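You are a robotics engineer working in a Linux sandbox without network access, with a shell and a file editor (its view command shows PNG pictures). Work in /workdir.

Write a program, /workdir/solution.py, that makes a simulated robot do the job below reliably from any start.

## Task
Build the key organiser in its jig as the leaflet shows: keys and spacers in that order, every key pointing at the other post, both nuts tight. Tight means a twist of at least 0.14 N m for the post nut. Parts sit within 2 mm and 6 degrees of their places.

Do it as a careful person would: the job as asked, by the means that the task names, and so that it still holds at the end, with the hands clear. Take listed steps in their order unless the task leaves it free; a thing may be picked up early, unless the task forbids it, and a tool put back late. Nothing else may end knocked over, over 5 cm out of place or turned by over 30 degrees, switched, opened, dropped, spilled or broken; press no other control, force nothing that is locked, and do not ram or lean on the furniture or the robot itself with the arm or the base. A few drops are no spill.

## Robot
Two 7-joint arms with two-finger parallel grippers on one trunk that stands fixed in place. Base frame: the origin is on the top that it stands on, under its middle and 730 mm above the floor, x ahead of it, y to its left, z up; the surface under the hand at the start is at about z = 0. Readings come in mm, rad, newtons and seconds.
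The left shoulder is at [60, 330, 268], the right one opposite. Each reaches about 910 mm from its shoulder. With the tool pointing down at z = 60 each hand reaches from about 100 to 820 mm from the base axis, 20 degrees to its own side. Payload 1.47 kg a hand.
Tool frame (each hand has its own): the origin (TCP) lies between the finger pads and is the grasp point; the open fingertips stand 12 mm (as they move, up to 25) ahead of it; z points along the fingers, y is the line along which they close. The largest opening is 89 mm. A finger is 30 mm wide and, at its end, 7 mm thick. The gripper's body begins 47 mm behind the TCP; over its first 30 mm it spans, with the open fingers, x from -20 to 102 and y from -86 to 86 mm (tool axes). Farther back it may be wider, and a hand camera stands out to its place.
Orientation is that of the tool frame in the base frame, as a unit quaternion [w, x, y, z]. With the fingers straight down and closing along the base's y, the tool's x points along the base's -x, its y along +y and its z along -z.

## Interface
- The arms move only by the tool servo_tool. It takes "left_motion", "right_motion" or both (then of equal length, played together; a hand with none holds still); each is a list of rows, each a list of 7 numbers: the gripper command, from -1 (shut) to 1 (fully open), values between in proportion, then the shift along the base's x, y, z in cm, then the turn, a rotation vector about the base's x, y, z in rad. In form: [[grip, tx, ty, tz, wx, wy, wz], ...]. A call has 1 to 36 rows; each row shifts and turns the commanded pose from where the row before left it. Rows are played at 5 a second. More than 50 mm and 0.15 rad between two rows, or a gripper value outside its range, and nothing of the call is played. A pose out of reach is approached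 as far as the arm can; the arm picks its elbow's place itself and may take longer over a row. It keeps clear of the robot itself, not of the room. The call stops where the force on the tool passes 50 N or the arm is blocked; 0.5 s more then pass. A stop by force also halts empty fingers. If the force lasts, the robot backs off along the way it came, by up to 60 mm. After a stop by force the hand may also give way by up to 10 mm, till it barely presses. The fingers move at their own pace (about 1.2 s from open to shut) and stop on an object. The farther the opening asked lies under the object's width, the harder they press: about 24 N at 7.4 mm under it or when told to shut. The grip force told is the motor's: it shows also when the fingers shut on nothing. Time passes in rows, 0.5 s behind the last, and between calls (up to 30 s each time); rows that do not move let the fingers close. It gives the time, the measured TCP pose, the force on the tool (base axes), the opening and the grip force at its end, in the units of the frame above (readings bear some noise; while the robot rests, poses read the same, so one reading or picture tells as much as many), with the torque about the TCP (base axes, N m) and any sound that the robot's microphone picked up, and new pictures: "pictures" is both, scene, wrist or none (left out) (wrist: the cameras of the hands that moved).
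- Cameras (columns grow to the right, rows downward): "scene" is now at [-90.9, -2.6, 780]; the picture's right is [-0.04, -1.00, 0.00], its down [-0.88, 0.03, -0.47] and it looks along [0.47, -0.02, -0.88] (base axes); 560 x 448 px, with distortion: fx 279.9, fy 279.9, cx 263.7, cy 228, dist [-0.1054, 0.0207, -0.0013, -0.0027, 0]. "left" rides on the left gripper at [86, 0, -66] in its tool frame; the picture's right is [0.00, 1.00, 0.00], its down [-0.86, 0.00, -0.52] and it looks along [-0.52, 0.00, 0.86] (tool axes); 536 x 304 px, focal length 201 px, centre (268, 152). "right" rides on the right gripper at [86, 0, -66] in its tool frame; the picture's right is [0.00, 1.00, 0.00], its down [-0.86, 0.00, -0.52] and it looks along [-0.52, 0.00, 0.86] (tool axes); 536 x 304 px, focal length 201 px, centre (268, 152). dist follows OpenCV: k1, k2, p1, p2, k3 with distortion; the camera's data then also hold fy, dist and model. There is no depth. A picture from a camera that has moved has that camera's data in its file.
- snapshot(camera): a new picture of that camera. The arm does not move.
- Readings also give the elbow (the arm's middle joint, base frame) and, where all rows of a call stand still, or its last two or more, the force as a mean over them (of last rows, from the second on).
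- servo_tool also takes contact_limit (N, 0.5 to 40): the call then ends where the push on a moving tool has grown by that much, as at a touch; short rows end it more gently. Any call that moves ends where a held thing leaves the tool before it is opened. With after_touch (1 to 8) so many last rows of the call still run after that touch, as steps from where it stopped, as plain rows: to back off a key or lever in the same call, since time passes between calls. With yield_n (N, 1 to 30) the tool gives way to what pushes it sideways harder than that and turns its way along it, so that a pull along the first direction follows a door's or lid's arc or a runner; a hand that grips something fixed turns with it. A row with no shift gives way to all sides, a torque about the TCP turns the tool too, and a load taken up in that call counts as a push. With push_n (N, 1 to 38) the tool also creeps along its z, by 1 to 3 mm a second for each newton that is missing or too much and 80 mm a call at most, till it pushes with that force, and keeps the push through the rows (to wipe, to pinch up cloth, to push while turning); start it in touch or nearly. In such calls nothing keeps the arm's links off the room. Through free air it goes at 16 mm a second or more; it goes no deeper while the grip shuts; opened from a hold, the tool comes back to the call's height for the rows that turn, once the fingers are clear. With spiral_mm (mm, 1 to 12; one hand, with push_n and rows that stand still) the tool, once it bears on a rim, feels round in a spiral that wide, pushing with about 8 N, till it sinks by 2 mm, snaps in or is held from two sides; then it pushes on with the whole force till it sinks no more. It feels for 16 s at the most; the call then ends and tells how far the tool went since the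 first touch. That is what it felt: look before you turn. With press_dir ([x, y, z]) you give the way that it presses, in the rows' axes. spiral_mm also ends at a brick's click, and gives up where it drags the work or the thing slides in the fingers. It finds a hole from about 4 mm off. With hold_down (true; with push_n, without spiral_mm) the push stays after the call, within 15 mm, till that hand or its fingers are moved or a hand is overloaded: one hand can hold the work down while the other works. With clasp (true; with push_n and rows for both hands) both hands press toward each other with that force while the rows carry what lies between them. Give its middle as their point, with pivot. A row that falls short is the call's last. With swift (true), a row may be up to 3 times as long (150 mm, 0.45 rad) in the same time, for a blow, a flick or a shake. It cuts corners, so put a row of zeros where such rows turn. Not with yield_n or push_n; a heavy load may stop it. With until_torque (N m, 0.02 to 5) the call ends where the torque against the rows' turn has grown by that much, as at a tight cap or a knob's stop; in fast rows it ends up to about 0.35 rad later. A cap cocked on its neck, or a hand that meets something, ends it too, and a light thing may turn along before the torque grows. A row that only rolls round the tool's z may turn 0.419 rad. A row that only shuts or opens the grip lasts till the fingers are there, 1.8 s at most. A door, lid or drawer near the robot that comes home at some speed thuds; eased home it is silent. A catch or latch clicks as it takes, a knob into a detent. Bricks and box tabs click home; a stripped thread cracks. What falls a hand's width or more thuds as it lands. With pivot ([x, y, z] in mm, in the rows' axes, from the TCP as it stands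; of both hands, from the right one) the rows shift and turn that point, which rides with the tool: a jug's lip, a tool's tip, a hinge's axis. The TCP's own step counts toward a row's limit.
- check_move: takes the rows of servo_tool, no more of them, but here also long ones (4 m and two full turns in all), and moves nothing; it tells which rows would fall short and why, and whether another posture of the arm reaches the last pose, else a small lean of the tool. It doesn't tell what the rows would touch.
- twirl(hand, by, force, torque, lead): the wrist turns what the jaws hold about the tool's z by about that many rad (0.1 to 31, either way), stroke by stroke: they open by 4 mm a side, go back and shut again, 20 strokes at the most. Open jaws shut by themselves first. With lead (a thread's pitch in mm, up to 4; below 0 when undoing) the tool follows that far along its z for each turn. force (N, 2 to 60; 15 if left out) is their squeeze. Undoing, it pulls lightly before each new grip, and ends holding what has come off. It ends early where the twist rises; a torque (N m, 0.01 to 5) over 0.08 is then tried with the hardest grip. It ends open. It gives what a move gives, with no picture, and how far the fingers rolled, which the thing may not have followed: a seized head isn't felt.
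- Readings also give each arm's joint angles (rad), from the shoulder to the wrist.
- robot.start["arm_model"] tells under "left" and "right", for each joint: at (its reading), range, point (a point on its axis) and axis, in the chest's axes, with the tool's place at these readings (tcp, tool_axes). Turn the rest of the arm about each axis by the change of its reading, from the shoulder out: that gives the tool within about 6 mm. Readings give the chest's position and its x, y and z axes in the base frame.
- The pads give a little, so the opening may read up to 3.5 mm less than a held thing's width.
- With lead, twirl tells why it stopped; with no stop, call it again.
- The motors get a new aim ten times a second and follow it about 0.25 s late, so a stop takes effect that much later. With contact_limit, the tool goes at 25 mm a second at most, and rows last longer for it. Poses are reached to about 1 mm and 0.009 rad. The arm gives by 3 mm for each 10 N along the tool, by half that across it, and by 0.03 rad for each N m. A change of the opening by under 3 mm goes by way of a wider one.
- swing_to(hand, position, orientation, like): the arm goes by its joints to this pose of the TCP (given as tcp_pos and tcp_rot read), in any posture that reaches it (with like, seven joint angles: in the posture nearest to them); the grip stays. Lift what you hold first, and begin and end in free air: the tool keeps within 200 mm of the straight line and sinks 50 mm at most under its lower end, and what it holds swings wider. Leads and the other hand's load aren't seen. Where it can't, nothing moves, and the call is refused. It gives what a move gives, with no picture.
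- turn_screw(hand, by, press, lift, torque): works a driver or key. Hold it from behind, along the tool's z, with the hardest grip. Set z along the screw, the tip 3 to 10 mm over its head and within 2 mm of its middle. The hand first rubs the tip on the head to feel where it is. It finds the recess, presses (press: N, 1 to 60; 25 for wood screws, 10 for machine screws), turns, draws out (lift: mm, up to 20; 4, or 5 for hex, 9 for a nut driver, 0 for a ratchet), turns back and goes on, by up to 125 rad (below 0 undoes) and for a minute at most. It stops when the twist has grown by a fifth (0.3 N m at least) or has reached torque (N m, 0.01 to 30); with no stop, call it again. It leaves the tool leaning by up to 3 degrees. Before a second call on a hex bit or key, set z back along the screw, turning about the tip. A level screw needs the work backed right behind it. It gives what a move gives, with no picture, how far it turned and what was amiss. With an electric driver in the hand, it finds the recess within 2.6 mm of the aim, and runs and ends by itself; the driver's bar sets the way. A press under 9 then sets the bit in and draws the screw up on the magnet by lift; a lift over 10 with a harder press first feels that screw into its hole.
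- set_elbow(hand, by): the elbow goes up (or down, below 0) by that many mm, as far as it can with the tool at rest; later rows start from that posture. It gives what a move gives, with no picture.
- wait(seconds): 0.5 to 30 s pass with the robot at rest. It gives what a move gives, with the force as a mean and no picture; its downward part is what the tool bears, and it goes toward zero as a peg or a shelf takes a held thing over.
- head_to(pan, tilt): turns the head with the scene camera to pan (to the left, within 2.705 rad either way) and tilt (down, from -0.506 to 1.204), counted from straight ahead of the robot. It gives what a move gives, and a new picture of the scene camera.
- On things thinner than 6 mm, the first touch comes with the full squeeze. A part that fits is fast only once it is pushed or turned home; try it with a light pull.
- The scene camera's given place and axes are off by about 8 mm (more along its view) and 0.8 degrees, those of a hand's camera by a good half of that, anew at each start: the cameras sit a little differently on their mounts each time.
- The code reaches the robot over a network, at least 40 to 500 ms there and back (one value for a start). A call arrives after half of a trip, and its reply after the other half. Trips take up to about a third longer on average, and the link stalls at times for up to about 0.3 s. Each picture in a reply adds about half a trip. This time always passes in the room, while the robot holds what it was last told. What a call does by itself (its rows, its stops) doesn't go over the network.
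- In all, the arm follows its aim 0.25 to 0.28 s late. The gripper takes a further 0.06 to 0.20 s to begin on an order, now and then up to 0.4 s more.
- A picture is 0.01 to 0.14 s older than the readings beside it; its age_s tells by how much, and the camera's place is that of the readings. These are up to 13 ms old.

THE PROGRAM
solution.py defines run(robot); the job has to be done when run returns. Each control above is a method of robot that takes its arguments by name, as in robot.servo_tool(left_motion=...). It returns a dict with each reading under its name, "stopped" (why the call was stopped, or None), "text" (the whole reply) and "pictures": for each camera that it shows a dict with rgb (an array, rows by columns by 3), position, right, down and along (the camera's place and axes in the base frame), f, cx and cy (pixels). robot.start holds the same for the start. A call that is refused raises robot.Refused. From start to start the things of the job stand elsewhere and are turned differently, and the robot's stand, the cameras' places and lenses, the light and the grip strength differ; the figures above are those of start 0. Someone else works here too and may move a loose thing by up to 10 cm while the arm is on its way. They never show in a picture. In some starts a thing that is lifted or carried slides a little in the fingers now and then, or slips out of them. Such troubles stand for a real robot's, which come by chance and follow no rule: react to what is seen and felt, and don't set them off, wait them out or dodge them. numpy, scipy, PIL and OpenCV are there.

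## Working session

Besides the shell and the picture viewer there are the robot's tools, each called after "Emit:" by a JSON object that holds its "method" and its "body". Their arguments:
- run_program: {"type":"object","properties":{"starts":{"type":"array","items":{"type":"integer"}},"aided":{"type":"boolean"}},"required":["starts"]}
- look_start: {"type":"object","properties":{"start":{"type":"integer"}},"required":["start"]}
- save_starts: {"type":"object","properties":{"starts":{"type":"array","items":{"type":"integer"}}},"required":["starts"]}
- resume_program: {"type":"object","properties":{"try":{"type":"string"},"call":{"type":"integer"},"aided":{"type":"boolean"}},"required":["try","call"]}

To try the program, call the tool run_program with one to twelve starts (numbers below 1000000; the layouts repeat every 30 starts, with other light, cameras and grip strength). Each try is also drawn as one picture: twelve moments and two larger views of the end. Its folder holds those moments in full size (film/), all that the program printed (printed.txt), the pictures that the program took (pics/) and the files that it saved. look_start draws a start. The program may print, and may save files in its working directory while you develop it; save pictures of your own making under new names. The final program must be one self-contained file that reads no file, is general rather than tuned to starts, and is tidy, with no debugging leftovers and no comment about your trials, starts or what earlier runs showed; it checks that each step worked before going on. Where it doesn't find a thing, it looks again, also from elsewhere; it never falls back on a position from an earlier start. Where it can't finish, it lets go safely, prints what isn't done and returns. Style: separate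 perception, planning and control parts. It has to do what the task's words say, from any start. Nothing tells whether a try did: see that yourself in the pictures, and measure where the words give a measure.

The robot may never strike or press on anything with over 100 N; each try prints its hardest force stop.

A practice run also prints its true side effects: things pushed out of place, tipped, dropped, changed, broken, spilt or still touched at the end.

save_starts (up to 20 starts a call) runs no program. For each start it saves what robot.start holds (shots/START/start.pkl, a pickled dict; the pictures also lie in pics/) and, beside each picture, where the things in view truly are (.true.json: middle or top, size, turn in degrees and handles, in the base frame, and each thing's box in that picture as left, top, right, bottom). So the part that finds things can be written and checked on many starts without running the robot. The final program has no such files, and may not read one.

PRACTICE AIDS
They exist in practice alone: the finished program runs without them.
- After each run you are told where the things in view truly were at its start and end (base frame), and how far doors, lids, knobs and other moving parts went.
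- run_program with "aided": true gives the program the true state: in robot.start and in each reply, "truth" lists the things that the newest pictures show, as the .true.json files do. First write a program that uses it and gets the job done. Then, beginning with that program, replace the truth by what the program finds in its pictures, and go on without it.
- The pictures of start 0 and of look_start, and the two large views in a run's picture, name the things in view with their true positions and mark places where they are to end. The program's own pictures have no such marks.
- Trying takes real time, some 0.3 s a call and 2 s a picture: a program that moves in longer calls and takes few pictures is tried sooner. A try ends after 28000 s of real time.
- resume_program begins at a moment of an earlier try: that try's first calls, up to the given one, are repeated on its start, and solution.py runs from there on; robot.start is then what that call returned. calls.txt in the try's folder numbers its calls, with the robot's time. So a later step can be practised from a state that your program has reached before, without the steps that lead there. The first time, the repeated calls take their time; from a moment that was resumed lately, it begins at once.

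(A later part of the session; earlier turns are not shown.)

Emit:
{"method": "run_program", "body": {"starts": [30,32,33,35,38,39,41,42,43,44,55,57], "aided": true}}

```text
start 30: the program ran to its end; ended at 1077 s after 601 calls; force stops 0; side effects: none; picture: runs/013_start30/film.png
truly, at the start (base frame, mm): house key middle [410.0, 328.0, 25.0], turned -90.0 degrees; key spacer middle [410.0, -144.0, 25.0], turned -90.0 degrees; house key middle [290.0, 228.0, 25.0], turned -90.0 degrees; key spacer middle [410.0, -199.0, 25.0], turned -90.0 degrees; house key middle [410.0, 228.0, 25.0], turned -90.0 degrees; key spacer middle [410.0, -254.0, 25.0], turned -90.0 degrees; house key middle [290.0, 328.0, 25.0], turned -90.0 degrees; key spacer middle [350.0, -171.0, 25.0], turned -90.0 degrees; house key middle [350.0, 278.0, 25.0], turned -90.0 degrees; key spacer middle [350.0, -226.0, 25.0], turned -90.0 degrees; organiser cover middle [255.0, 46.0, 25.0], turned -90.0 degrees; post nut middle [301.0, -87.0, 20.0], turned -14.0 degrees; post nut middle [172.0, -214.0, 5.0], turned -161.0 degrees; organiser back middle [345.0, 29.0, 52.0], turned -90.0 degrees; key organiser work board middle [350.0, 46.0, 19.0], turned -90.0 degrees; key organiser leaflet middle [630.0, 54.0, 133.0], turned -91.0 degrees
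truly, at the end (base frame, mm): key spacer middle [345.0, 15.0, 49.0], turned -91.0 degrees; house key middle [345.0, 32.0, 45.0], turned 91.0 degrees; house key middle [345.0, 61.0, 49.0], turned -89.0 degrees; key spacer middle [410.0, -254.0, 25.0], turned -90.0 degrees; house key middle [290.0, 328.0, 25.0], turned -90.0 degrees; key spacer middle [350.0, -171.0, 25.0], turned -90.0 degrees; house key middle [350.0, 278.0, 25.0], turned -90.0 degrees; key spacer middle [345.0, 15.0, 41.0], turned -90.0 degrees; organiser cover middle [255.0, 46.0, 25.0], turned -90.0 degrees; post nut middle [301.0, -87.0, 20.0], turned -14.0 degrees; post nut middle [172.0, -214.0, 5.0], turned -161.0 degrees
[536] green key on the post by the ring (layer 4): no such part was found
[610] green key on the post by the ring (layer 4): no such part was found
[697] green key on the post by the ring (layer 4): no such part was found
[766] green key on the post by the ring (layer 4): no such part was found
[842] green key on the post by the ring (layer 4): no such part was found
[930] green key on the post by the ring (layer 4): no such part was found
[999] green key on the post by the ring (layer 4): no such part was found
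[1070] green key on the post by the ring (layer 4): no such part was found
[1072] stopped: it did not work in several tries
[1072] not done: put the green key on the post by the ring (layer 4); put the spacer on the far post (layer 4); put the white key on the far post (layer 5); put the spacer on the post by the ring (layer 5); line up the keys; put the cover on both posts (layer 6); put the nut on the post by the ring (layer 7); put the nut on the far post (layer 7); check that the first nut is still tight

start 32: the program ran to its end; ended at 800 s after 457 calls; force stops 0; side effects: none; picture: runs/013_start32/film.png
truly, at the start (base frame, mm): house key middle [410.0, 328.0, 25.0], turned -90.0 degrees; key spacer middle [410.0, -144.0, 25.0], turned -90.0 degrees; house key middle [290.0, 228.0, 25.0], turned -90.0 degrees; key spacer middle [410.0, -199.0, 25.0], turned -90.0 degrees; house key middle [410.0, 228.0, 25.0], turned -90.0 degrees; key spacer middle [410.0, -254.0, 25.0], turned -90.0 degrees; house key middle [290.0, 328.0, 25.0], turned -90.0 degrees; key spacer middle [350.0, -171.0, 25.0], turned -90.0 degrees; house key middle [350.0, 278.0, 25.0], turned -90.0 degrees; key spacer middle [350.0, -226.0, 25.0], turned -90.0 degrees; organiser cover middle [255.0, 46.0, 25.0], turned -90.0 degrees; post nut middle [160.0, -153.0, 5.0], turned -165.0 degrees; post nut middle [194.0, -224.0, 10.0], turned 90.0 degrees; organiser back middle [345.0, 29.0, 52.0], turned -90.0 degrees; key organiser work board middle [350.0, 46.0, 19.0], turned -90.0 degrees; key organiser leaflet middle [625.0, 8.0, 133.0], turned -89.0 degrees
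truly, at the end (base frame, mm): house key middle [345.0, 61.0, 41.0], turned -89.0 degrees; key spacer middle [346.0, 14.0, 41.0], turned -90.0 degrees; house key middle [270.0, 136.0, 17.0], turned -137.0 degrees; key spacer middle [410.0, -199.0, 25.0], turned -90.0 degrees; house key middle [410.0, 228.0, 25.0], turned -90.0 degrees; key spacer middle [410.0, -254.0, 25.0], turned -90.0 degrees; house key middle [290.0, 328.0, 25.0], turned -90.0 degrees; key spacer middle [350.0, -171.0, 25.0], turned -90.0 degrees; house key middle [350.0, 278.0, 25.0], turned -90.0 degrees; key spacer middle [350.0, -226.0, 25.0], turned -90.0 degrees; organiser cover middle [255.0, 46.0, 25.0], turned -90.0 degrees; post nut middle [160.0, -153.0, 5.0], turned -165.0 degrees; post nut middle [194.0, -224.0, 10.0], turned 90.0 degrees
[233] the key has slid in the fingers
[325] blue key on the post by the ring (layer 2): no such part was found
[391] blue key on the post by the ring (layer 2): no such part was found
[463] blue key on the post by the ring (layer 2): no such part was found
[527] blue key on the post by the ring (layer 2): no such part was found
[593] blue key on the post by the ring (layer 2): no such part was found
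[664] blue key on the post by the ring (layer 2): no such part was found
[728] blue key on the post by the ring (layer 2): no such part was found
[794] blue key on the post by the ring (layer 2): no such part was found
[796] stopped: it did not work in several tries
[796] not done: put the blue key on the post by the ring (layer 2); put the spacer on the far post (layer 2); put the yellow key on the far post (layer 3); put the spacer on the post by the ring (layer 3); put the green key on the post by the ring (layer 4); put the spacer on the far post (layer 4); put the white key on the far post (layer 5); put the spacer on the post by the ring (layer 5); line up the keys; put the cover on both posts (layer 6); put the nut on the post by the ring (layer 7); put the nut on the far post (layer 7); check that the first nut is still tight

start 33: the program ran to its end; ended at 897 s after 587 calls; force stops 0; side effects: none; picture: runs/013_start33/film.png
truly, at the start (base frame, mm): house key middle [360.0, 228.0, 25.0], turned -90.0 degrees; key spacer middle [360.0, -244.0, 25.0], turned -90.0 degrees; house key middle [240.0, 128.0, 25.0], turned -90.0 degrees; key spacer middle [360.0, -299.0, 25.0], turned -90.0 degrees; house key middle [360.0, 128.0, 25.0], turned -90.0 degrees; key spacer middle [360.0, -354.0, 25.0], turned -90.0 degrees; house key middle [240.0, 228.0, 25.0], turned -90.0 degrees; key spacer middle [300.0, -271.0, 25.0], turned -90.0 degrees; house key middle [300.0, 178.0, 25.0], turned -90.0 degrees; key spacer middle [300.0, -326.0, 25.0], turned -90.0 degrees; organiser cover middle [205.0, -54.0, 25.0], turned -90.0 degrees; post nut middle [167.0, -258.0, 20.0], turned 41.0 degrees; post nut middle [186.0, -296.0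, 20.0], turned -82.0 degrees; key organiser leaflet middle [573.0, -28.0, 133.0], turned -93.0 degrees; organiser back middle [295.0, -71.0, 52.0], turned -90.0 degrees; key organiser work board middle [300.0, -54.0, 19.0], turned -90.0 degrees
truly, at the end (base frame, mm): house key middle [295.0, -67.0, 45.0], turned 91.0 degrees; key spacer middle [295.0, -85.0, 49.0], turned -90.0 degrees; house key middle [295.0, -39.0, 49.0], turned -88.0 degrees; house key middle [240.0, 228.0, 25.0], turned -90.0 degrees; key spacer middle [300.0, -271.0, 25.0], turned -90.0 degrees; house key middle [300.0, 178.0, 25.0], turned -90.0 degrees; key spacer middle [300.0, -326.0, 25.0], turned -90.0 degrees; organiser cover middle [205.0, -54.0, 25.0], turned -90.0 degrees; post nut middle [167.0, -258.0, 20.0], turned 41.0 degrees; post nut middle [186.0, -296.0, 20.0], turned -82.0 degrees; label feeder middle [196.0, 761.0, 38.0], turned -90.0 degrees; organiser back middle [295.0, -71.0, 52.0], turned -90.0 degrees
[418] green key on the post by the ring (layer 4): no such part was found
[483] green key on the post by the ring (layer 4): no such part was found
[560] green key on the post by the ring (layer 4): no such part was found
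[621] green key on the post by the ring (layer 4): no such part was found
[687] green key on the post by the ring (layer 4): no such part was found
[763] green key on the post by the ring (layer 4): no such part was found
[826] green key on the post by the ring (layer 4): no such part was found
[891] green key on the post by the ring (layer 4): no such part was found
[893] stopped: it did not work in several tries
[893] not done: put the green key on the post by the ring (layer 4); put the spacer on the far post (layer 4); put the white key on the far post (layer 5); put the spacer on the post by the ring (layer 5); line up the keys; put the cover on both posts (layer 6); put the nut on the post by the ring (layer 7); put the nut on the far post (layer 7); check that the first nut is still tight

start 35: the program ran to its end; ended at 776 s after 458 calls; force stops 0; side effects: none; picture: runs/013_start35/film.png
truly, at the start (base frame, mm): house key middle [360.0, 278.0, 25.0], turned -90.0 degrees; key spacer middle [360.0, -194.0, 25.0], turned -90.0 degrees; house key middle [240.0, 178.0, 25.0], turned -90.0 degrees; key spacer middle [360.0, -249.0, 25.0], turned -90.0 degrees; house key middle [360.0, 178.0, 25.0], turned -90.0 degrees; key spacer middle [360.0, -304.0, 25.0], turned -90.0 degrees; house key middle [240.0, 278.0, 25.0], turned -90.0 degrees; key spacer middle [300.0, -221.0, 25.0], turned -90.0 degrees; house key middle [300.0, 228.0, 25.0], turned -90.0 degrees; key spacer middle [300.0, -276.0, 25.0], turned -90.0 degrees; organiser cover middle [205.0, -4.0, 25.0], turned -90.0 degrees; post nut middle [139.0, -193.0, 5.0], turned 29.0 degrees; post nut middle [191.0, -280.0, 20.0], turned -115.0 degrees; key organiser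 leaflet middle [578.0, 34.0, 133.0], turned -91.0 degrees; organiser back middle [295.0, -21.0, 52.0], turned -90.0 degrees; key organiser work board middle [300.0, -4.0, 19.0], turned -90.0 degrees
truly, at the end (base frame, mm): house key middle [296.0, 11.0, 41.0], turned -89.0 degrees; key spacer middle [360.0, -194.0, 25.0], turned -90.0 degrees; house key middle [215.0, 89.0, 17.0], turned -153.0 degrees; key spacer middle [360.0, -249.0, 25.0], turned -90.0 degrees; house key middle [360.0, 178.0, 25.0], turned -90.0 degrees; key spacer middle [360.0, -304.0, 25.0], turned -90.0 degrees; house key middle [240.0, 278.0, 25.0], turned -90.0 degrees; key spacer middle [295.0, -36.0, 41.0], turned -90.0 degrees; house key middle [300.0, 228.0, 25.0], turned -90.0 degrees; key spacer middle [300.0, -276.0, 25.0], turned -90.0 degrees; organiser cover middle [205.0, -4.0, 25.0], turned -90.0 degrees; post nut middle [139.0, -193.0, 5.0], turned 29.0 degrees; post nut middle [191.0, -280.0, 20.0], turned -115.0 degrees; label feeder middle [196.0, 811.0, 38.0], turned -90.0 degrees
[241] the key has slid in the fingers
[331] blue key on the post by the ring (layer 2): no such part was found
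[393] blue key on the post by the ring (layer 2): no such part was found
[461] blue key on the post by the ring (layer 2): no such part was found
[522] blue key on the post by the ring (layer 2): no such part was found
[584] blue key on the post by the ring (layer 2): no such part was found
[649] blue key on the post by the ring (layer 2): no such part was found
[709] blue key on the post by the ring (layer 2): no such part was found
[771] blue key on the post by the ring (layer 2): no such part was found
[772] stopped: it did not work in several tries
[772] not done: put the blue key on the post by the ring (layer 2); put the spacer on the far post (layer 2); put the yellow key on the far post (layer 3); put the spacer on the post by the ring (layer 3); put the green key on the post by the ring (layer 4); put the spacer on the far post (layer 4); put the white key on the far post (layer 5); put the spacer on the post by the ring (layer 5); line up the keys; put the cover on both posts (layer 6); put the nut on the post by the ring (layer 7); put the nut on the far post (layer 7); check that the first nut is still tight

start 38: the program ran to its end; ended at 1098 s after 566 calls; force stops 0; side effects: none; picture: runs/013_start38/film.png
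truly, at the start (base frame, mm): house key middle [410.0, 178.0, 25.0], turned -90.0 degrees; key spacer middle [410.0, -294.0, 25.0], turned -90.0 degrees; house key middle [290.0, 78.0, 25.0], turned -90.0 degrees; key spacer middle [410.0, -349.0, 25.0], turned -90.0 degrees; house key middle [410.0, 78.0, 25.0], turned -90.0 degrees; key spacer middle [410.0, -404.0, 25.0], turned -90.0 degrees; house key middle [290.0, 178.0, 25.0], turned -90.0 degrees; key spacer middle [350.0, -321.0, 25.0], turned -90.0 degrees; house key middle [350.0, 128.0, 25.0], turned -90.0 degrees; key spacer middle [350.0, -376.0, 25.0], turned -90.0 degrees; organiser cover middle [255.0, -104.0, 25.0], turned -90.0 degrees; post nut middle [299.0, -321.0, 20.0], turned -56.0 degrees; key organiser leaflet middle [625.0, -104.0, 133.0], turned -90.0 degrees; organiser back middle [345.0, -121.0, 52.0], turned -90.0 degrees; key organiser work board middle [350.0, -104.0, 19.0], turned -90.0 degrees
truly, at the end (base frame, mm): house key middle [346.0, -89.0, 41.0], turned -89.0 degrees; key spacer middle [410.0, -349.0, 25.0], turned -90.0 degrees; house key middle [345.0, -89.0, 49.0], turned -90.0 degrees; house key middle [290.0, 178.0, 25.0], turned -90.0 degrees; key spacer middle [346.0, -136.0, 49.0], turned -90.0 degrees; house key middle [350.0, 128.0, 25.0], turned -90.0 degrees; key spacer middle [350.0, -376.0, 25.0], turned -90.0 degrees; organiser cover middle [255.0, -104.0, 25.0], turned -90.0 degrees; post nut middle [299.0, -321.0, 20.0], turned -56.0 degrees; post nut middle [297.0, -373.0, 20.0], turned 30.0 degrees; label feeder middle [246.0, 711.0, 38.0], turned -90.0 degrees; key fob box middle [30.0, 674.0, 11.0], turned 1.0 degrees; organiser back middle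 [345.0, -121.0, 52.0], turned -90.0 degrees; key organiser work board middle [350.0, -104.0, 19.0], turned -90.0 degrees
[535] green key on the post by the ring (layer 4): no such part was found
[612] green key on the post by the ring (layer 4): no such part was found
[702] green key on the post by the ring (layer 4): no such part was found
[776] green key on the post by the ring (layer 4): no such part was found
[852] green key on the post by the ring (layer 4): no such part was found
[941] green key on the post by the ring (layer 4): no such part was found
[1015] green key on the post by the ring (layer 4): no such part was found
[1090] green key on the post by the ring (layer 4): no such part was found
[1093] stopped: it did not work in several tries
[1093] not done: put the green key on the post by the ring (layer 4); put the spacer on the far post (layer 4); put the white key on the far post (layer 5); put the spacer on the post by the ring (layer 5); line up the keys; put the cover on both posts (layer 6); put the nut on the post by the ring (layer 7); put the nut on the far post (layer 7); check that the first nut is still tight

start 39: the program ran to its end; ended at 1102 s after 559 calls; force stops 0; side effects: none; picture: runs/013_start39/film.png
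truly, at the start (base frame, mm): house key middle [360.0, 328.0, 25.0], turned -90.0 degrees; key spacer middle [360.0, -144.0, 25.0], turned -90.0 degrees; house key middle [240.0, 228.0, 25.0], turned -90.0 degrees; key spacer middle [360.0, -199.0, 25.0], turned -90.0 degrees; house key middle [360.0, 228.0, 25.0], turned -90.0 degrees; key spacer middle [360.0, -254.0, 25.0], turned -90.0 degrees; house key middle [240.0, 328.0, 25.0], turned -90.0 degrees; key spacer middle [300.0, -171.0, 25.0], turned -90.0 degrees; house key middle [300.0, 278.0, 25.0], turned -90.0 degrees; key spacer middle [300.0, -226.0, 25.0], turned -90.0 degrees; organiser cover middle [205.0, 46.0, 25.0], turned -90.0 degrees; post nut middle [213.0, -44.0, 20.0], turned 178.0 degrees; post nut middle [263.0, -218.0, 20.0], turned -109.0 degrees; key organiser leaflet middle [589.0, 69.0, 133.0], turned -90.0 degrees; organiser back middle [295.0, 29.0, 52.0], turned -90.0 degrees; key organiser work board middle [300.0, 46.0, 19.0], turned -90.0 degrees
truly, at the end (base frame, mm): house key middle [296.0, 61.0, 41.0], turned -90.0 degrees; house key middle [296.0, 60.0, 49.0], turned -89.0 degrees; key spacer middle [360.0, -254.0, 25.0], turned -90.0 degrees; house key middle [240.0, 328.0, 25.0], turned -90.0 degrees; key spacer middle [300.0, -171.0, 25.0], turned -90.0 degrees; house key middle [300.0, 278.0, 25.0], turned -90.0 degrees; key spacer middle [295.0, 14.0, 49.0], turned -90.0 degrees; organiser cover middle [205.0, 46.0, 25.0], turned -90.0 degrees; post nut middle [213.0, -44.0, 20.0], turned 178.0 degrees; post nut middle [263.0, -218.0, 20.0], turned -109.0 degrees
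[525] green key on the post by the ring (layer 4): no such part was found
[603] green key on the post by the ring (layer 4): no such part was found
[697] green key on the post by the ring (layer 4): no such part was found
[771] green key on the post by the ring (layer 4): no such part was found
[849] green key on the post by the ring (layer 4): no such part was found
[942] green key on the post by the ring (layer 4): no such part was found
[1018] green key on the post by the ring (layer 4): no such part was found
[1094] green key on the post by the ring (layer 4): no such part was found
[1097] stopped: it did not work in several tries
[1097] not done: put the green key on the post by the ring (layer 4); put the spacer on the far post (layer 4); put the white key on the far post (layer 5); put the spacer on the post by the ring (layer 5); line up the keys; put the cover on both posts (layer 6); put the nut on the post by the ring (layer 7); put the nut on the far post (layer 7); check that the first nut is still tight

start 41: the program ran to its end; ended at 952 s after 581 calls; force stops 0; side effects: none; picture: runs/013_start41/film.png
truly, at the start (base frame, mm): house key middle [410.0, 178.0, 25.0], turned -90.0 degrees; key spacer middle [410.0, -294.0, 25.0], turned -90.0 degrees; house key middle [290.0, 78.0, 25.0], turned -90.0 degrees; key spacer middle [410.0, -349.0, 25.0], turned -90.0 degrees; house key middle [410.0, 78.0, 25.0], turned -90.0 degrees; key spacer middle [410.0, -404.0, 25.0], turned -90.0 degrees; house key middle [290.0, 178.0, 25.0], turned -90.0 degrees; key spacer middle [350.0, -321.0, 25.0], turned -90.0 degrees; house key middle [350.0, 128.0, 25.0], turned -90.0 degrees; key spacer middle [350.0, -376.0,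 25.0], turned -90.0 degrees; organiser cover middle [255.0, -104.0, 25.0], turned -90.0 degrees; post nut middle [301.0, -268.0, 20.0], turned 151.0 degrees; post nut middle [201.0, -339.0, 20.0], turned 166.0 degrees; key organiser leaflet middle [620.0, -117.0, 133.0], turned -88.0 degrees; organiser back middle [345.0, -121.0, 52.0], turned -90.0 degrees; key organiser work board middle [350.0, -104.0, 19.0], turned -90.0 degrees
truly, at the end (base frame, mm): house key middle [345.0, -90.0, 41.0], turned -89.0 degrees; house key middle [345.0, -118.0, 45.0], turned 91.0 degrees; key spacer middle [410.0, -349.0, 25.0], turned -90.0 degrees; house key middle [346.0, -90.0, 49.0], turned -89.0 degrees; key spacer middle [410.0, -404.0, 25.0], turned -90.0 degrees; house key middle [290.0, 178.0, 25.0], turned -90.0 degrees; key spacer middle [346.0, -136.0, 49.0], turned -90.0 degrees; house key middle [350.0, 128.0, 25.0], turned -90.0 degrees; organiser cover middle [255.0, -104.0, 25.0], turned -90.0 degrees; post nut middle [301.0, -268.0, 20.0], turned 151.0 degrees; post nut middle [201.0, -339.0, 20.0], turned 166.0 degrees; label feeder middle [246.0, 711.0, 38.0], turned -90.0 degrees; organiser back middle [345.0, -121.0, 52.0], turned -90.0 degrees; key organiser work board middle [350.0, -104.0, 19.0], turned -90.0 degrees
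[464] green key on the post by the ring (layer 4): no such part was found
[531] green key on the post by the ring (layer 4): no such part was found
[610] green key on the post by the ring (layer 4): no such part was found
[675] green key on the post by the ring (layer 4): no such part was found
[740] green key on the post by the ring (layer 4): no such part was found
[818] green key on the post by the ring (layer 4): no such part was found
[882] green key on the post by the ring (layer 4): no such part was found
[946] green key on the post by the ring (layer 4): no such part was found
[948] stopped: it did not work in several tries
[948] not done: put the green key on the post by the ring (layer 4); put the spacer on the far post (layer 4); put the white key on the far post (layer 5); put the spacer on the post by the ring (layer 5); line up the keys; put the cover on both posts (layer 6); put the nut on the post by the ring (layer 7); put the nut on the far post (layer 7); check that the first nut is still tight

start 42: the program ran to its end; ended at 1255 s after 887 calls; force stops 0; side effects: none; picture: runs/013_start42/film.png
truly, at the start (base frame, mm): house key middle [360.0, 228.0, 25.0], turned -90.0 degrees; key spacer middle [360.0, -244.0, 25.0], turned -90.0 degrees; house key middle [240.0, 128.0, 25.0], turned -90.0 degrees; key spacer middle [360.0, -299.0, 25.0], turned -90.0 degrees; house key middle [360.0, 128.0, 25.0], turned -90.0 degrees; key spacer middle [360.0, -354.0, 25.0], turned -90.0 degrees; house key middle [240.0, 228.0, 25.0], turned -90.0 degrees; key spacer middle [300.0, -271.0, 25.0], turned -90.0 degrees; house key middle [300.0, 178.0, 25.0], turned -90.0 degrees; key spacer middle [300.0, -326.0, 25.0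], turned -90.0 degrees; organiser cover middle [205.0, -54.0, 25.0], turned -90.0 degrees; post nut middle [152.0, -269.0, 20.0], turned 161.0 degrees; post nut middle [196.0, -297.0, 20.0], turned -83.0 degrees; key organiser leaflet middle [576.0, 27.0, 133.0], turned -92.0 degrees; organiser back middle [295.0, -71.0, 52.0], turned -90.0 degrees; key organiser work board middle [300.0, -54.0, 19.0], turned -90.0 degrees
truly, at the end (base frame, mm): organiser cover middle [295.0, -54.0, 61.0], turned -90.0 degrees; post nut middle [295.0, -22.0, 68.0], turned -69.0 degrees; post nut middle [295.0, -86.0, 68.0], turned -3.0 degrees; label feeder middle [196.0, 761.0, 38.0], turned -90.0 degrees; organiser back middle [295.0, -71.0, 52.0], turned -90.0 degrees
[426] green key on the post by the ring (layer 4): no such part was found

start 43: the program ran to its end; ended at 1511 s after 762 calls; force stops 0; side effects: none; picture: runs/013_start43/film.png
truly, at the start (base frame, mm): house key middle [410.0, 328.0, 25.0], turned -90.0 degrees; key spacer middle [410.0, -144.0, 25.0], turned -90.0 degrees; house key middle [290.0, 228.0, 25.0], turned -90.0 degrees; key spacer middle [410.0, -199.0, 25.0], turned -90.0 degrees; house key middle [410.0, 228.0, 25.0], turned -90.0 degrees; key spacer middle [410.0, -254.0, 25.0], turned -90.0 degrees; house key middle [290.0, 328.0, 25.0], turned -90.0 degrees; key spacer middle [350.0, -171.0, 25.0], turned -90.0 degrees; house key middle [350.0, 278.0, 25.0], turned -90.0 degrees; key spacer middle [350.0, -226.0, 25.0], turned -90.0 degrees; organiser cover middle [255.0, 46.0, 25.0], turned -90.0 degrees; post nut middle [245.0, -129.0, 20.0], turned -103.0 degrees; post nut middle [187.0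, -228.0, 10.0], turned 89.0 degrees; organiser back middle [345.0, 29.0, 52.0], turned -90.0 degrees; key organiser leaflet middle [625.0, 65.0, 133.0], turned -91.0 degrees; key organiser work board middle [350.0, 46.0, 19.0], turned -90.0 degrees
truly, at the end (base frame, mm): organiser cover middle [344.0, 46.0, 61.0], turned -90.0 degrees; post nut middle [345.0, 14.0, 68.0], turned -136.0 degrees; post nut middle [345.0, 78.0, 68.0], turned 88.0 degrees
[484] green key on the post by the ring (layer 4): no such part was found
[556] green key on the post by the ring (layer 4): no such part was found
[641] green key on the post by the ring (layer 4): no such part was found

start 44: the program ran to its end; ended at 1022 s after 568 calls; force stops 0; side effects: none; picture: runs/013_start44/film.png
truly, at the start (base frame, mm): house key middle [360.0, 278.0, 25.0], turned -90.0 degrees; key spacer middle [360.0, -194.0, 25.0], turned -90.0 degrees; house key middle [240.0, 178.0, 25.0], turned -90.0 degrees; key spacer middle [360.0, -249.0, 25.0], turned -90.0 degrees; house key middle [360.0, 178.0, 25.0], turned -90.0 degrees; key spacer middle [360.0, -304.0, 25.0], turned -90.0 degrees; house key middle [240.0, 278.0, 25.0], turned -90.0 degrees; key spacer middle [300.0, -221.0, 25.0], turned -90.0 degrees; house key middle [300.0, 228.0, 25.0], turned -90.0 degrees; key spacer middle [300.0, -276.0, 25.0], turned -90.0 degrees; organiser cover middle [205.0, -4.0, 25.0], turned -90.0 degrees; post nut middle [114.0, -168.0, 10.0], turned 89.0 degrees; post nut middle [248.0, -293.0, 20.0], turned 178.0 degrees; key organiser leaflet middle [569.0, 72.0, 133.0], turned -91.0 degrees; organiser back middle [295.0, -21.0, 52.0], turned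 -90.0 degrees; key organiser work board middle [300.0, -4.0, 19.0], turned -90.0 degrees
truly, at the end (base frame, mm): house key middle [295.0, 10.0, 41.0], turned -89.0 degrees; key spacer middle [360.0, -249.0, 25.0], turned -90.0 degrees; house key middle [296.0, 10.0, 49.0], turned -89.0 degrees; key spacer middle [360.0, -304.0, 25.0], turned -90.0 degrees; house key middle [240.0, 278.0, 25.0], turned -90.0 degrees; house key middle [300.0, 228.0, 25.0], turned -90.0 degrees; key spacer middle [295.0, -35.0, 49.0], turned -90.0 degrees; organiser cover middle [205.0, -4.0, 25.0], turned -90.0 degrees; post nut middle [114.0, -168.0, 10.0], turned 89.0 degrees; post nut middle [248.0, -293.0, 20.0], turned 178.0 degrees; label feeder middle [196.0, 811.0, 38.0], turned -90.0 degrees
[493] green key on the post by the ring (layer 4): no such part was found
[567] green key on the post by the ring (layer 4): no such part was found
[655] green key on the post by the ring (layer 4): no such part was found
[722] green key on the post by the ring (layer 4): no such part was found
[791] green key on the post by the ring (layer 4): no such part was found
[877] green key on the post by the ring (layer 4): no such part was found
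[945] green key on the post by the ring (layer 4): no such part was found
[1015] green key on the post by the ring (layer 4): no such part was found
[1018] stopped: it did not work in several tries
[1018] not done: put the green key on the post by the ring (layer 4); put the spacer on the far post (layer 4); put the white key on the far post (layer 5); put the spacer on the post by the ring (layer 5); line up the keys; put the cover on both posts (layer 6); put the nut on the post by the ring (layer 7); put the nut on the far post (layer 7); check that the first nut is still tight

start 55: the program ran to its end; ended at 105 s after 52 calls; force stops 0; side effects: none; picture: runs/013_start55/film.png
truly, at the start (base frame, mm): house key middle [410.0, 228.0, 25.0], turned -90.0 degrees; key spacer middle [410.0, -244.0, 25.0], turned -90.0 degrees; house key middle [290.0, 128.0, 25.0], turned -90.0 degrees; key spacer middle [410.0, -299.0, 25.0], turned -90.0 degrees; house key middle [410.0, 128.0, 25.0], turned -90.0 degrees; key spacer middle [410.0, -354.0, 25.0], turned -90.0 degrees; house key middle [290.0, 228.0, 25.0], turned -90.0 degrees; key spacer middle [350.0, -271.0, 25.0], turned -90.0 degrees; house key middle [350.0, 178.0, 25.0], turned -90.0 degrees; key spacer middle [350.0, -326.0, 25.0], turned -90.0 degrees; organiser cover middle [255.0, -54.0, 25.0], turned -90.0 degrees; post nut middle [236.0, -250.0, 20.0], turned -66.0 degrees; post nut middle [167.0, -292.0, 5.0], turned 67.0 degrees; key organiser leaflet middle [631.0, -80.0, 133.0], turned -92.0 degrees; organiser back middle [345.0, -71.0, 52.0], turned -90.0 degrees; key organiser work board middle [350.0, -54.0, 19.0], turned -90.0 degrees
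truly, at the end (base frame, mm): house key middle [410.0, 228.0, 25.0], turned -90.0 degrees; key spacer middle [410.0, -244.0, 25.0], turned -90.0 degrees; house key middle [290.0, 128.0, 25.0], turned -90.0 degrees; key spacer middle [410.0, -299.0, 25.0], turned -90.0 degrees; house key middle [410.0, 128.0, 25.0], turned -90.0 degrees; key spacer middle [410.0, -354.0, 25.0], turned -90.0 degrees; house key middle [290.0, 228.0, 25.0], turned -90.0 degrees; key spacer middle [350.0, -271.0, 25.0], turned -90.0 degrees; house key middle [350.0, 178.0, 25.0], turned -90.0 degrees; key spacer middle [350.0, -326.0, 25.0], turned -90.0 degrees; organiser cover middle [255.0, -54.0, 25.0], turned -90.0 degrees; post nut middle [236.0, -250.0, 20.0], turned -66.0 degrees; post nut middle [167.0, -292.0, 5.0], turned 67.0 degrees; label feeder middle [246.0, 761.0, 38.0], turned -90.0 degrees; key fob box middle [30.0, 724.0, 11.0], turned 1.0 degrees; organiser back middle [345.0, -71.0, 52.0], turned -90.0 degrees
[91] stopped: the left camera did not find the mat's grid and the jig
[91] not done: find the work; put the red key on the far post (layer 1); put the spacer on the post by the ring (layer 1); put the blue key on the post by the ring (layer 2); put the spacer on the far post (layer 2); put the yellow key on the far post (layer 3); put the spacer on the post by the ring (layer 3); put the green key on the post by the ring (layer 4); put the spacer on the far post (layer 4); put the white key on the far post (layer 5); put the spacer on the post by the ring (layer 5); line up the keys; put the cover on both posts (layer 6); put the nut on the post by the ring (layer 7); put the nut on the far post (layer 7); check that the first nut is still tight

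start 57: the program ran to its end; ended at 897 s after 616 calls; force stops 0; side effects: none; picture: runs/013_start57/film.png
truly, at the start (base frame, mm): house key middle [410.0, 328.0, 25.0], turned -90.0 degrees; key spacer middle [410.0, -144.0, 25.0], turned -90.0 degrees; house key middle [290.0, 228.0, 25.0], turned -90.0 degrees; key spacer middle [410.0, -199.0, 25.0], turned -90.0 degrees; house key middle [410.0, 228.0, 25.0], turned -90.0 degrees; key spacer middle [410.0, -254.0, 25.0], turned -90.0 degrees; house key middle [290.0, 328.0, 25.0], turned -90.0 degrees; key spacer middle [350.0, -171.0, 25.0], turned -90.0 degrees; house key middle [350.0, 278.0, 25.0], turned -90.0 degrees; key spacer middle [350.0, -226.0, 25.0], turned -90.0 degrees; organiser cover middle [255.0, 46.0, 25.0], turned -90.0 degrees; post nut middle [245.0, -126.0, 20.0], turned 50.0 degrees; post nut middle [187.0, -239.0, 10.0], turned -89.0 degrees; organiser back middle [345.0, 29.0, 52.0], turned -90.0 degrees; key organiser leaflet middle [614.0, 64.0, 133.0], turned -89.0 degrees; key organiser work board middle [350.0, 46.0, 19.0], turned -90.0 degrees
truly, at the end (base frame, mm): key spacer middle [345.0, 14.0, 41.0], turned -90.0 degrees; house key middle [344.0, 32.0, 45.0], turned 91.0 degrees; key spacer middle [345.0, 14.0, 49.0], turned -90.0 degrees; house key middle [345.0, 61.0, 49.0], turned -89.0 degrees; key spacer middle [410.0, -254.0, 25.0], turned -90.0 degrees; house key middle [290.0, 328.0, 25.0], turned -90.0 degrees; key spacer middle [350.0, -171.0, 25.0], turned -90.0 degrees; house key middle [350.0, 278.0, 25.0], turned -90.0 degrees; organiser cover middle [255.0, 46.0, 25.0], turned -90.0 degrees; post nut middle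 [245.0, -126.0, 20.0], turned 50.0 degrees; post nut middle [187.0, -239.0, 10.0], turned -89.0 degrees
[448] green key on the post by the ring (layer 4): no such part was found
[508] green key on the post by the ring (layer 4): no such part was found
[582] green key on the post by the ring (layer 4): no such part was found
[638] green key on the post by the ring (layer 4): no such part was found
[697] green key on the post by the ring (layer 4): no such part was found
[773] green key on the post by the ring (layer 4): no such part was found
[830] green key on the post by the ring (layer 4): no such part was found
[891] green key on the post by the ring (layer 4): no such part was found
[893] stopped: it did not work in several tries
[893] not done: put the green key on the post by the ring (layer 4); put the spacer on the far post (layer 4); put the white key on the far post (layer 5); put the spacer on the post by the ring (layer 5); line up the keys; put the cover on both posts (layer 6); put the nut on the post by the ring (layer 7); put the nut on the far post (layer 7); check that the first nut is still tight
```

```bash
cd /workdir; grep -h END runs/013_*/log.txt; cut -c1-330 runs/013_start42/log.txt | grep -v "find_parts\|\] open" | sed 's/house key/k/g; s/key space/s/g' | tail -75
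```

```text
[1077.0] END real 1236.48
[ 800.2] END real 1052.51
[ 897.3] END real 1162.41
[ 776.3] END real 1037.37
[1097.5] END real 1244.12
[1102.1] END real 1210.16
[ 952.3] END real 1185.36
[1254.6] END real 2257.26
[1511.2] END real 2552.26
[1022.0] END real 1198.13
[ 104.8] END real 101.66
[ 897.1] END real 1174.35
[ 477.3] slide_down True [1.1 0.3 2.2] (2s)
[ 480.0] measure_on_post #71 key height -1.5 score 0.46 green [('k', [296.0, -39.0, 41.0], -89.0, 0), ('s', [296.0, -22.0, 45.0], -90.0, 0), ('k', [295.0, -67.0, 45.0], 89.0, 0), ('k', [296.0, -39.0, 49.0], -90.0, 0), ('s', [295.0, -85.0, 49.0], -90.0, 0), ('k', [295.0, -67.0, 53.0
[ 481.6] measure_key_turn #72 0.5 score 0.99 (0s)
[ 481.6] PRINT done: put the green key on the post by the ring (layer 4)
[ 496.3] measure_flat #73 spacer [ 299.83 -325.47   25.34] 0.0 up 1.0 score 0.37 [('sr', [300.0, -326.0, 25.0], -90.0, 0)] (0s)
[ 504.3] shut_on True 22.9 [ 299.9 -325.7   47.8] -90 0 [-0.1 -0.8  0.1] (1s)
[ 508.8] measure_held #75 spacer expected [ 0.23 -0.   22.45] 89.92 seen [ 0.13 -0.22 22.45] 89.92 score 0.36 w 22.9 tool [296.7 -17.9 109.7] [('sr', [-0.1, 0.3, 22.7], -90.0, 1)] (0s)
[ 522.9] find_post True [ 0.08  0.2  -2.92] [ 0.  -0.6  0.6] (10s)
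[ 524.7] slide_down True [ 0.2 -0.9  0.7] (2s)
[ 527.0] measure_on_post #76 spacer height 0.5 score 0.44 black [('k', [295.0, -39.0, 41.0], -89.0, 0), ('s', [295.0, -22.0, 45.0], -90.0, 0), ('k', [295.0, -67.0, 45.0], 89.0, 0), ('k', [295.0, -39.0, 49.0], -90.0, 0), ('s', [294.0, -85.0, 49.0], -90.0, 0), ('k', [294.0, -67.0, 53
[ 527.0] PRINT done: put the spacer on the far post (layer 4)
[ 535.4] measure_flat #77 white key [300.47 192.85  24.94] -90.38 up 1.0 score 0.77 [('k', [300.0, 178.0, 25.0], -90.0, 0)] (0s)
[ 540.9] shut_on True 24.6 [300.1 193.   47.4] 90 0 [-0.4  0.1 -0.1] (1s)
[ 545.2] measure_held #79 key expected [ 0.15 -0.   22.46] 0.22 seen [ 1.18 -0.32 22.46] 0.3 score 0.5 w 24.6 tool [294.1 -23.8 106.3] [('k', [14.3, 0.2, 22.2], -90.0, 1)] (0s)
[ 562.3] find_post True [-0.57 -0.62 -2.32] [ 0.9 -0.5  0.9] (15s)
[ 564.2] slide_down True [ 0.3 -0.2  0.6] (2s)
[ 567.1] measure_on_post #80 key height -0.5 score 0.48 white [('k', [296.0, -39.0, 41.0], -90.0, 0), ('s', [296.0, -22.0, 45.0], -91.0, 0), ('k', [295.0, -67.0, 45.0], 89.0, 0), ('k', [296.0, -39.0, 49.0], -90.0, 0), ('s', [295.0, -85.0, 49.0], -90.0, 0), ('k', [295.0, -67.0, 53.0
[ 568.7] measure_key_turn #81 12.0 score 0.8 (0s)
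[ 582.4] line_up_keys (np.float64(12.0),) (14s)
[ 584.1] measure_key_turn #82 12.5 score 0.76 (0s)
[ 594.7] line_up_keys (np.float64(12.5),) (11s)
[ 596.4] measure_key_turn #83 12.0 score 0.8 (0s)
[ 608.0] line_up_keys (np.float64(12.0),) (12s)
[ 608.0] PRINT done: put the white key on the far post (layer 5)
[ 616.7] measure_flat #84 spacer [ 359.56 -298.49   25.59] 0.0 up 1.0 score 0.38 [('sr', [360.0, -299.0, 25.0], -90.0, 0)] (0s)
[ 628.2] shut_on True 22.5 [ 359.8 -298.8   48.1] -90 0 [-0.1 -1.   0. ] (1s)
[ 632.3] measure_held #86 spacer expected [ 0.31 -0.   22.51] 90.0 seen [ 0.4   0.11 22.51] 90.0 score 0.49 w 22.5 tool [296.2 -86.3 110.3] [('sr', [0.2, -0.1, 23.3], -90.0, 1)] (0s)
[ 644.0] find_post True [-0.83 -0.23 -2.78] [-0.1 -0.4 -0.4] (9s)
[ 645.6] slide_down True [-0.3 -0.4  1.5] (2s)
[ 648.0] measure_on_post #87 spacer height -1.5 score 0.48 black [('k', [295.0, -39.0, 41.0], -91.0, 0), ('s', [295.0, -22.0, 45.0], -92.0, 0), ('k', [295.0, -68.0, 45.0], 90.0, 0), ('s', [295.0, -85.0, 57.0], -90.0, 0), ('k', [295.0, -39.0, 49.0], -91.0, 0), ('s', [295.0, -85.0, 4
[ 648.0] PRINT done: put the spacer on the post by the ring (layer 5)
[ 664.4] line_up_keys () (14s)
[ 664.4] PRINT done: line up the keys
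[ 670.4] measure_flat #88 cover [205.43 -54.2   25.27] 90.08 up 1.0 score 0.76 [('organiser co', [205.0, -54.0, 25.0], -90.0, 0)] (0s)
[ 679.9] shut_on True 31.9 [204.7 -54.1  46.9] 90 0 [1.1 0.2 0.1] (1s)
[ 683.5] measure_held #90 cover expected [-0.05 -0.   21.63] 180.0 seen [-0.73 -0.45 21.63] -179.85 score 0.6 w 31.9 tool [295.5 -53.8 108.2] [('organiser co', [-0.8, -0.5, 21.2], -90.0, 0)] (0s)
[ 699.0] find_post True [ 0.56  0.93 -2.99] [ 0.3 -0.2  0. ] (12s)
[ 700.5] slide_down True [0.4 0.4 1.4] (2s)
[ 703.0] measure_on_post #91 cover height 1.0 score 0.55 leather [('k', [296.0, -39.0, 41.0], -90.0, 0), ('s', [296.0, -22.0, 45.0], -91.0, 0), ('k', [296.0, -68.0, 45.0], 89.0, 0), ('s', [296.0, -86.0, 57.0], -92.0, 0), ('k', [296.0, -39.0, 49.0], -89.0, 0), ('s', [295.0, -86.0, 4
[ 703.0] PRINT done: put the cover on both posts (layer 6)
[ 717.8] measure_nut #93+3 [ 196.12 -296.43   20.7 ] [0. 0. 1.] score 0.56 False -0.48 None [('post nut', [196.0, -297.0, 20.0], -83.0, 0)] (0s)
[ 749.1] shut_on True 19.3 [ 200.6 -293.8   44.5] -150 -12 [0.  0.  0.1] (1s)
[ 760.9] set_down -12 [-0.18  0.   24.36] [207.4  47.7 113.7] -12 (10s)
[ 770.7] measure_nut #96+4 [213.1  48.5  20.7] [0. 0. 1.] score 0.55 False -0.26 None [('post nut', [213.0, 48.0, 20.0], 58.0, 0)] (0s)
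[ 783.9] shut_on True 19.3 [213.2  48.8  43.6] -90 0 [ 0.3 -0.2 -0.4] (1s)
[ 787.7] measure_held #100 nut expected [-0.3 -0.  22.9] 90.08 seen [ 0.2   0.01 22.9 ] 90.08 score 0.28 w 19.3 tool [294.1 -84.9 113.9] [('post nut', [-1.1, -0.1, 23.9], 54.0, 0)] (0s)
[ 792.2] touch_down -0.47 [ 0.  -0.3  2. ] (4s)
[ 802.8] find_post True [ 0.04 -0.04 -1.9 ] [0.2 2.6 0.9] (8s)
[ 864.5] _twirl 31 [-0.3  0.1 -0.5] [-0.03, -0.01, 0.02] [294.7 -85.4  93.7] -280 19.02 7 29.1 (62s)
[ 924.2] _twirl 28.98 [0.  0.2 0.7] [-0.01, 0.02, -0.02] [294.3 -85.7  91.5] -331 16.58 6 29.1 (60s)
[ 950.1]   STOP right the twist at the wrist rose to the torque asked for [294.7 -85.2  91.5] [ 0.  -0.3 -0.7]
[ 950.1] _twirl 12.4 [ 0.  -0.3 -0.7] [0.0, -0.01, -0.01] [294.7 -85.2  91.5] -286 2.81 3 29.1 (26s)
[ 952.7] measure_on_post #101 nut height 1.0 score 0.51 white [('k', [295.0, -39.0, 41.0], -89.0, 0), ('s', [295.0, -22.0, 45.0], -90.0, 0), ('k', [295.0, -68.0, 45.0], 88.0, 0), ('s', [295.0, -86.0, 57.0], -92.0, 0), ('k', [295.0, -39.0, 49.0], -89.0, 0), ('s', [295.0, -86.0, 49.0
[ 952.7] PRINT done: put the nut on the post by the ring (layer 7)
[ 968.2] measure_nut #102+3 [ 152.29 -268.43   20.7 ] [0. 0. 1.] score 0.37 False -0.29 None [('post nut', [152.0, -269.0, 20.0], 161.0, 0)] (0s)
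[1004.0] shut_on True 19.9 [ 157.  -266.    44.6] -150 -12 [-0.2  0.7  0.4] (1s)
[1015.8] set_down -12 [-0.29 -0.   24.48] [187.   46.5 115.3] -9 (10s)
[1025.4] measure_nut #105+4 [191.29  47.09  20.7 ] [0. 0. 1.] score 0.54 False -0.19 None [('post nut', [191.0, 47.0, 20.0], -58.0, 0)] (0s)
[1038.6] shut_on True 19.1 [191.6  47.5  43.7] -90 0 [ 0.4 -1.4  0. ] (1s)
[1042.2] measure_held #109 nut expected [-0.34 -0.   23.  ] 89.84 seen [ 0.1   0.07 23.  ] 89.84 score 0.38 w 19.1 tool [294.4 -21.2 112.3] [('post nut', [-0.9, -0.3, 23.3], -55.0, 0)] (0s)
[1047.0] touch_down -0.37 [ 0.1 -0.9 -0.1] (4s)
[1059.6] find_post True [-0.09  0.01 -1.7 ] [ 0.6 -0.4  1. ] (9s)
[1106.0]   STOP right the grip shut on nothing [294.1 -22.8 100.4] [-0.3  0.6  0.2]
[1106.0] _twirl 31 [-0.3  0.6  0.2] [0.0, 0.0, 0.0] [294.1 -22.8 100.4] -90 9.43 4 0.3 (46s)
[1108.6] measure_on_post #110 nut height 4.0 score 0.55 white [('k', [296.0, -39.0, 41.0], -90.0, 0), ('s', [295.0, -22.0, 45.0], -90.0, 0), ('k', [296.0, -68.0, 45.0], 88.0, 0), ('s', [295.0, -86.0, 57.0], -93.0, 0), ('k', [296.0, -39.0, 49.0], -89.0, 0), ('s', [295.0, -85.0, 49.0
[1175.1] _twirl 31 [-0.1 -0.1 -0.9] [-0.01, 0.02, 0.03] [295.4 -22.2  93.5] -280 19.02 7 29.3 (62s)
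[1222.2]   STOP right the twist at the wrist rose to the torque asked for [295.1 -21.   91.4] [ 0.4 -0.1  0.3]
[1222.2] _twirl 28.98 [ 0.4 -0.1  0.3] [0.05, 0.01, -0.04] [295.1 -21.   91.4] -250 8.73 5 29.3 (47s)
[1224.8] measure_on_post #111 nut height 1.5 score 0.43 white [('k', [296.0, -39.0, 41.0], -89.0, 0), ('s', [295.0, -22.0, 45.0], -90.0, 0), ('k', [296.0, -68.0, 45.0], 88.0, 0), ('s', [295.0, -86.0, 57.0], -92.0, 0), ('k', [296.0, -39.0, 49.0], -89.0, 0), ('s', [295.0, -86.0, 49.0
[1224.8] PRINT done: put the nut on the far post (layer 7)
[1247.7]   STOP right the twist at the wrist rose to the torque asked for [295.1 -85.4  91.2] [ 0.3 -0.3  0.4]
[1247.7] _twirl 8 [ 0.3 -0.3  0.4] [-0.03, 0.0, -0.03] [295.1 -85.4  91.2] -113 0.19 2 30.3 (12s)
[1250.4] measure_on_post #112 nut height -1.0 score 0.47 white [('k', [295.0, -39.0, 41.0], -89.0, 0), ('s', [295.0, -22.0, 45.0], -90.0, 0), ('k', [295.0, -68.0, 45.0], 88.0, 0), ('s', [295.0, -86.0, 57.0], -92.0, 0), ('k', [295.0, -39.0, 49.0], -89.0, 0), ('s', [295.0, -86.0, 49.
[1250.4] PRINT done: check that the first nut is still tight
[1254.6] END real 2257.26
```

```bash
cd /workdir && cut -c1-230 runs/013_start55/log.txt | head -30; grep "find_parts" runs/013_start30/log.txt | head -30 | cut -c1-260
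```

```text
[  30.3] finish True 0.14 [-4.43  1.31  8.81  0.06 -0.07  0.15] [349.86 -54.55  14.35] 0.02 [219, 154, 50, 19, 50, 95, 81, 46] (0s)
[  30.3] find_jig dbg error AttributeError("'NoneType' object has no attribute 'origin'")
[  61.3] finish True 0.13 [-4.38  1.42  8.74  0.04 -0.07  0.1 ] [350.08 -54.52  14.52] 0.07 [233, 162, 50, 14, 52, 97, 43] (0s)
[  61.3] find_jig dbg error AttributeError("'NoneType' object has no attribute 'origin'")
[  91.1] finish True 0.13 [-4.25  1.25  8.45  0.   -0.09  0.11] [350.02 -54.44  14.65] 0.05 [252, 184, 202, 13, 52, 103, 47] (0s)
[  91.1] find_jig dbg error AttributeError("'NoneType' object has no attribute 'origin'")
[  91.1] PRINT stopped: the left camera did not find the mat's grid and the jig
[  91.1] PRINT not done: find the work; put the red key on the far post (layer 1); put the spacer on the post by the ring (layer 1); put the blue key on the post by the ring (layer 2); put the spacer on the far post (layer 2); put
[ 104.8] END real 101.66
[  99.1] find_parts #16 green key [290 344] 0.49; white key [350 293] 0.74; yellow key [411 244] 0.76; red key [411 344] 0.68 (0s)
[ 105.5] find_parts #17 spacer [ 351 -226] 0.49; spacer [ 351 -171] 0.50; spacer [ 411 -255] 0.40; spacer [ 411 -199] 0.54; spacer [ 411 -144] 0.54; nut [ 174 -213] 0.72; nut [301 -88] 1.18 (0s)
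[ 109.0] find_parts #18 cover [256  48] 0.78; spacer [ 350 -171] 0.47; spacer [ 351 -226] 0.32; nut [ 174 -211] 0.80; nut [299 -88] 1.28 (0s)
[ 115.3] find_parts #19 blue key [288 242] 0.66; yellow key [410 244] 0.71; red key [410 344] 0.70; nut [357 293] 0.72 (0s)
[ 121.1] find_parts #20 spacer [ 349 -226] 0.54; spacer [ 349 -170] 0.54; spacer [ 409 -199] 0.51; spacer [ 411 -254] 0.51; spacer [ 411 -143] 0.54; nut [ 172 -214] 0.72; nut [303 -89] 1.26 (0s)
[ 125.3] find_parts #21 cover [256  46] 0.80; blue key [291 247] 0.71; white key [349 295] 0.43; yellow key [412 245] 0.79; nut [ 174 -206] 0.43 (0s)
[ 132.6] find_parts #22 blue key [288 242] 0.75; white key [350 293] 0.77; red key [410 344] 0.75; nut [509 225] 0.49 (0s)
[ 192.0] find_parts #27 spacer [ 351 -225] 0.52; spacer [ 351 -169] 0.57; spacer [ 411 -198] 0.57; spacer [ 411 -142] 0.55; nut [ 175 -213] 0.63; nut [ 205 -231] 0.30; nut [ 205 -126] 0.31; nut [ 408 -249] 0.28; nut [ 496 -124] 0.43 (0s)
[ 241.6] find_parts #31 blue key [290 244] 0.72; green key [290 346] 0.36; yellow key [413 244] 0.80; nut [192 109] 0.70 (0s)
[ 303.9] find_parts #36 spacer [ 349 -169] 0.55; spacer [ 409 -198] 0.52; spacer [ 411 -255] 0.46; spacer [ 411 -142] 0.55; nut [303 -90] 1.10; nut [510 -81] 0.39 (0s)
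[ 356.9] find_parts #40 yellow key [410 243] 0.77; nut [510 114] 0.38 (0s)
[ 411.4] find_parts #45 spacer [ 410 -143] 0.53; nut [303 -88] 1.14; nut [ 356 -169] 0.55; nut [ 410 -250] 0.23; nut [509 -26] 0.34 (0s)
[ 470.9] find_parts #49 white key [351 292] 0.81; nut [192 224] 0.43; nut [290 406] 0.21 (0s)
[ 474.3] find_parts #50 green key [290 342] 0.47; white key [350 291] 0.77; spacer [410 342] 0.32 (0s)
[ 478.3] find_parts #51 white key [352 293] 0.77; nut [191 210] 0.61 (0s)
[ 481.6] find_parts #52 green key [289 345] 0.47; white key [351 294] 0.73 (0s)
[ 485.2] find_parts #53 spacer [410 341] 0.30; nut [358 293] 0.76 (0s)
[ 489.0] find_parts #54 cover [256  51] 0.65; green key [290 344] 0.39 (0s)
[ 492.9] find_parts #55 cover [255  45] 0.80; white key [351 295] 0.79; nut [513 -42] 0.23; nut [513   9] 0.22; nut [513  42] 0.24; nut [513  60] 0.24; nut [513  96] 0.23 (0s)
[ 497.0] find_parts #56 nut [297 -82] 1.18 (0s)
[ 505.3] find_parts #57 cover [256  47] 0.79; white key [352 297] 0.79; nut [ 173 -206] 0.40 (0s)
[ 509.5] find_parts #58 cover [254  47] 0.78; white key [349 -20] 0.44; nut [302 -83] 1.24 (0s)
[ 513.9] find_parts #59 nut [302 -84] 1.14 (0s)
[ 517.8] find_parts #60 cover [255  48] 0.80; spacer [ 351 -170] 0.52; nut [ 172 -214] 0.55; nut [300 -85] 1.15 (0s)
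[ 521.8] find_parts #61 cover [256  48] 0.79; spacer [ 351 -171] 0.51; nut [ 174 -210] 0.83; nut [298 -87] 1.26 (0s)
[ 525.6] find_parts #62 spacer [ 350 -171] 0.53; spacer [ 411 -255] 0.41; nut [ 174 -213] 0.75; nut [300 -88] 1.20; nut [ 513 -129] 0.23 (0s)
[ 529.1] find_parts #63 spacer [ 350 -169] 0.53; spacer [ 410 -253] 0.50; nut [ 171 -213] 0.74; nut [302 -90] 1.19 (0s)
[ 532.9] find_parts #64 spacer [ 352 -169] 0.55; nut [ 175 -215] 0.93; nut [299 -89] 1.24 (0s)
[ 536.7] find_parts #65 spacer [ 412 -251] 0.53; nut [ 172 -212] 0.74 (0s)
[ 543.9] find_parts #66 white key [350 292] 0.78; nut [191 217] 0.67; nut [334 403] 0.27 (0s)
```

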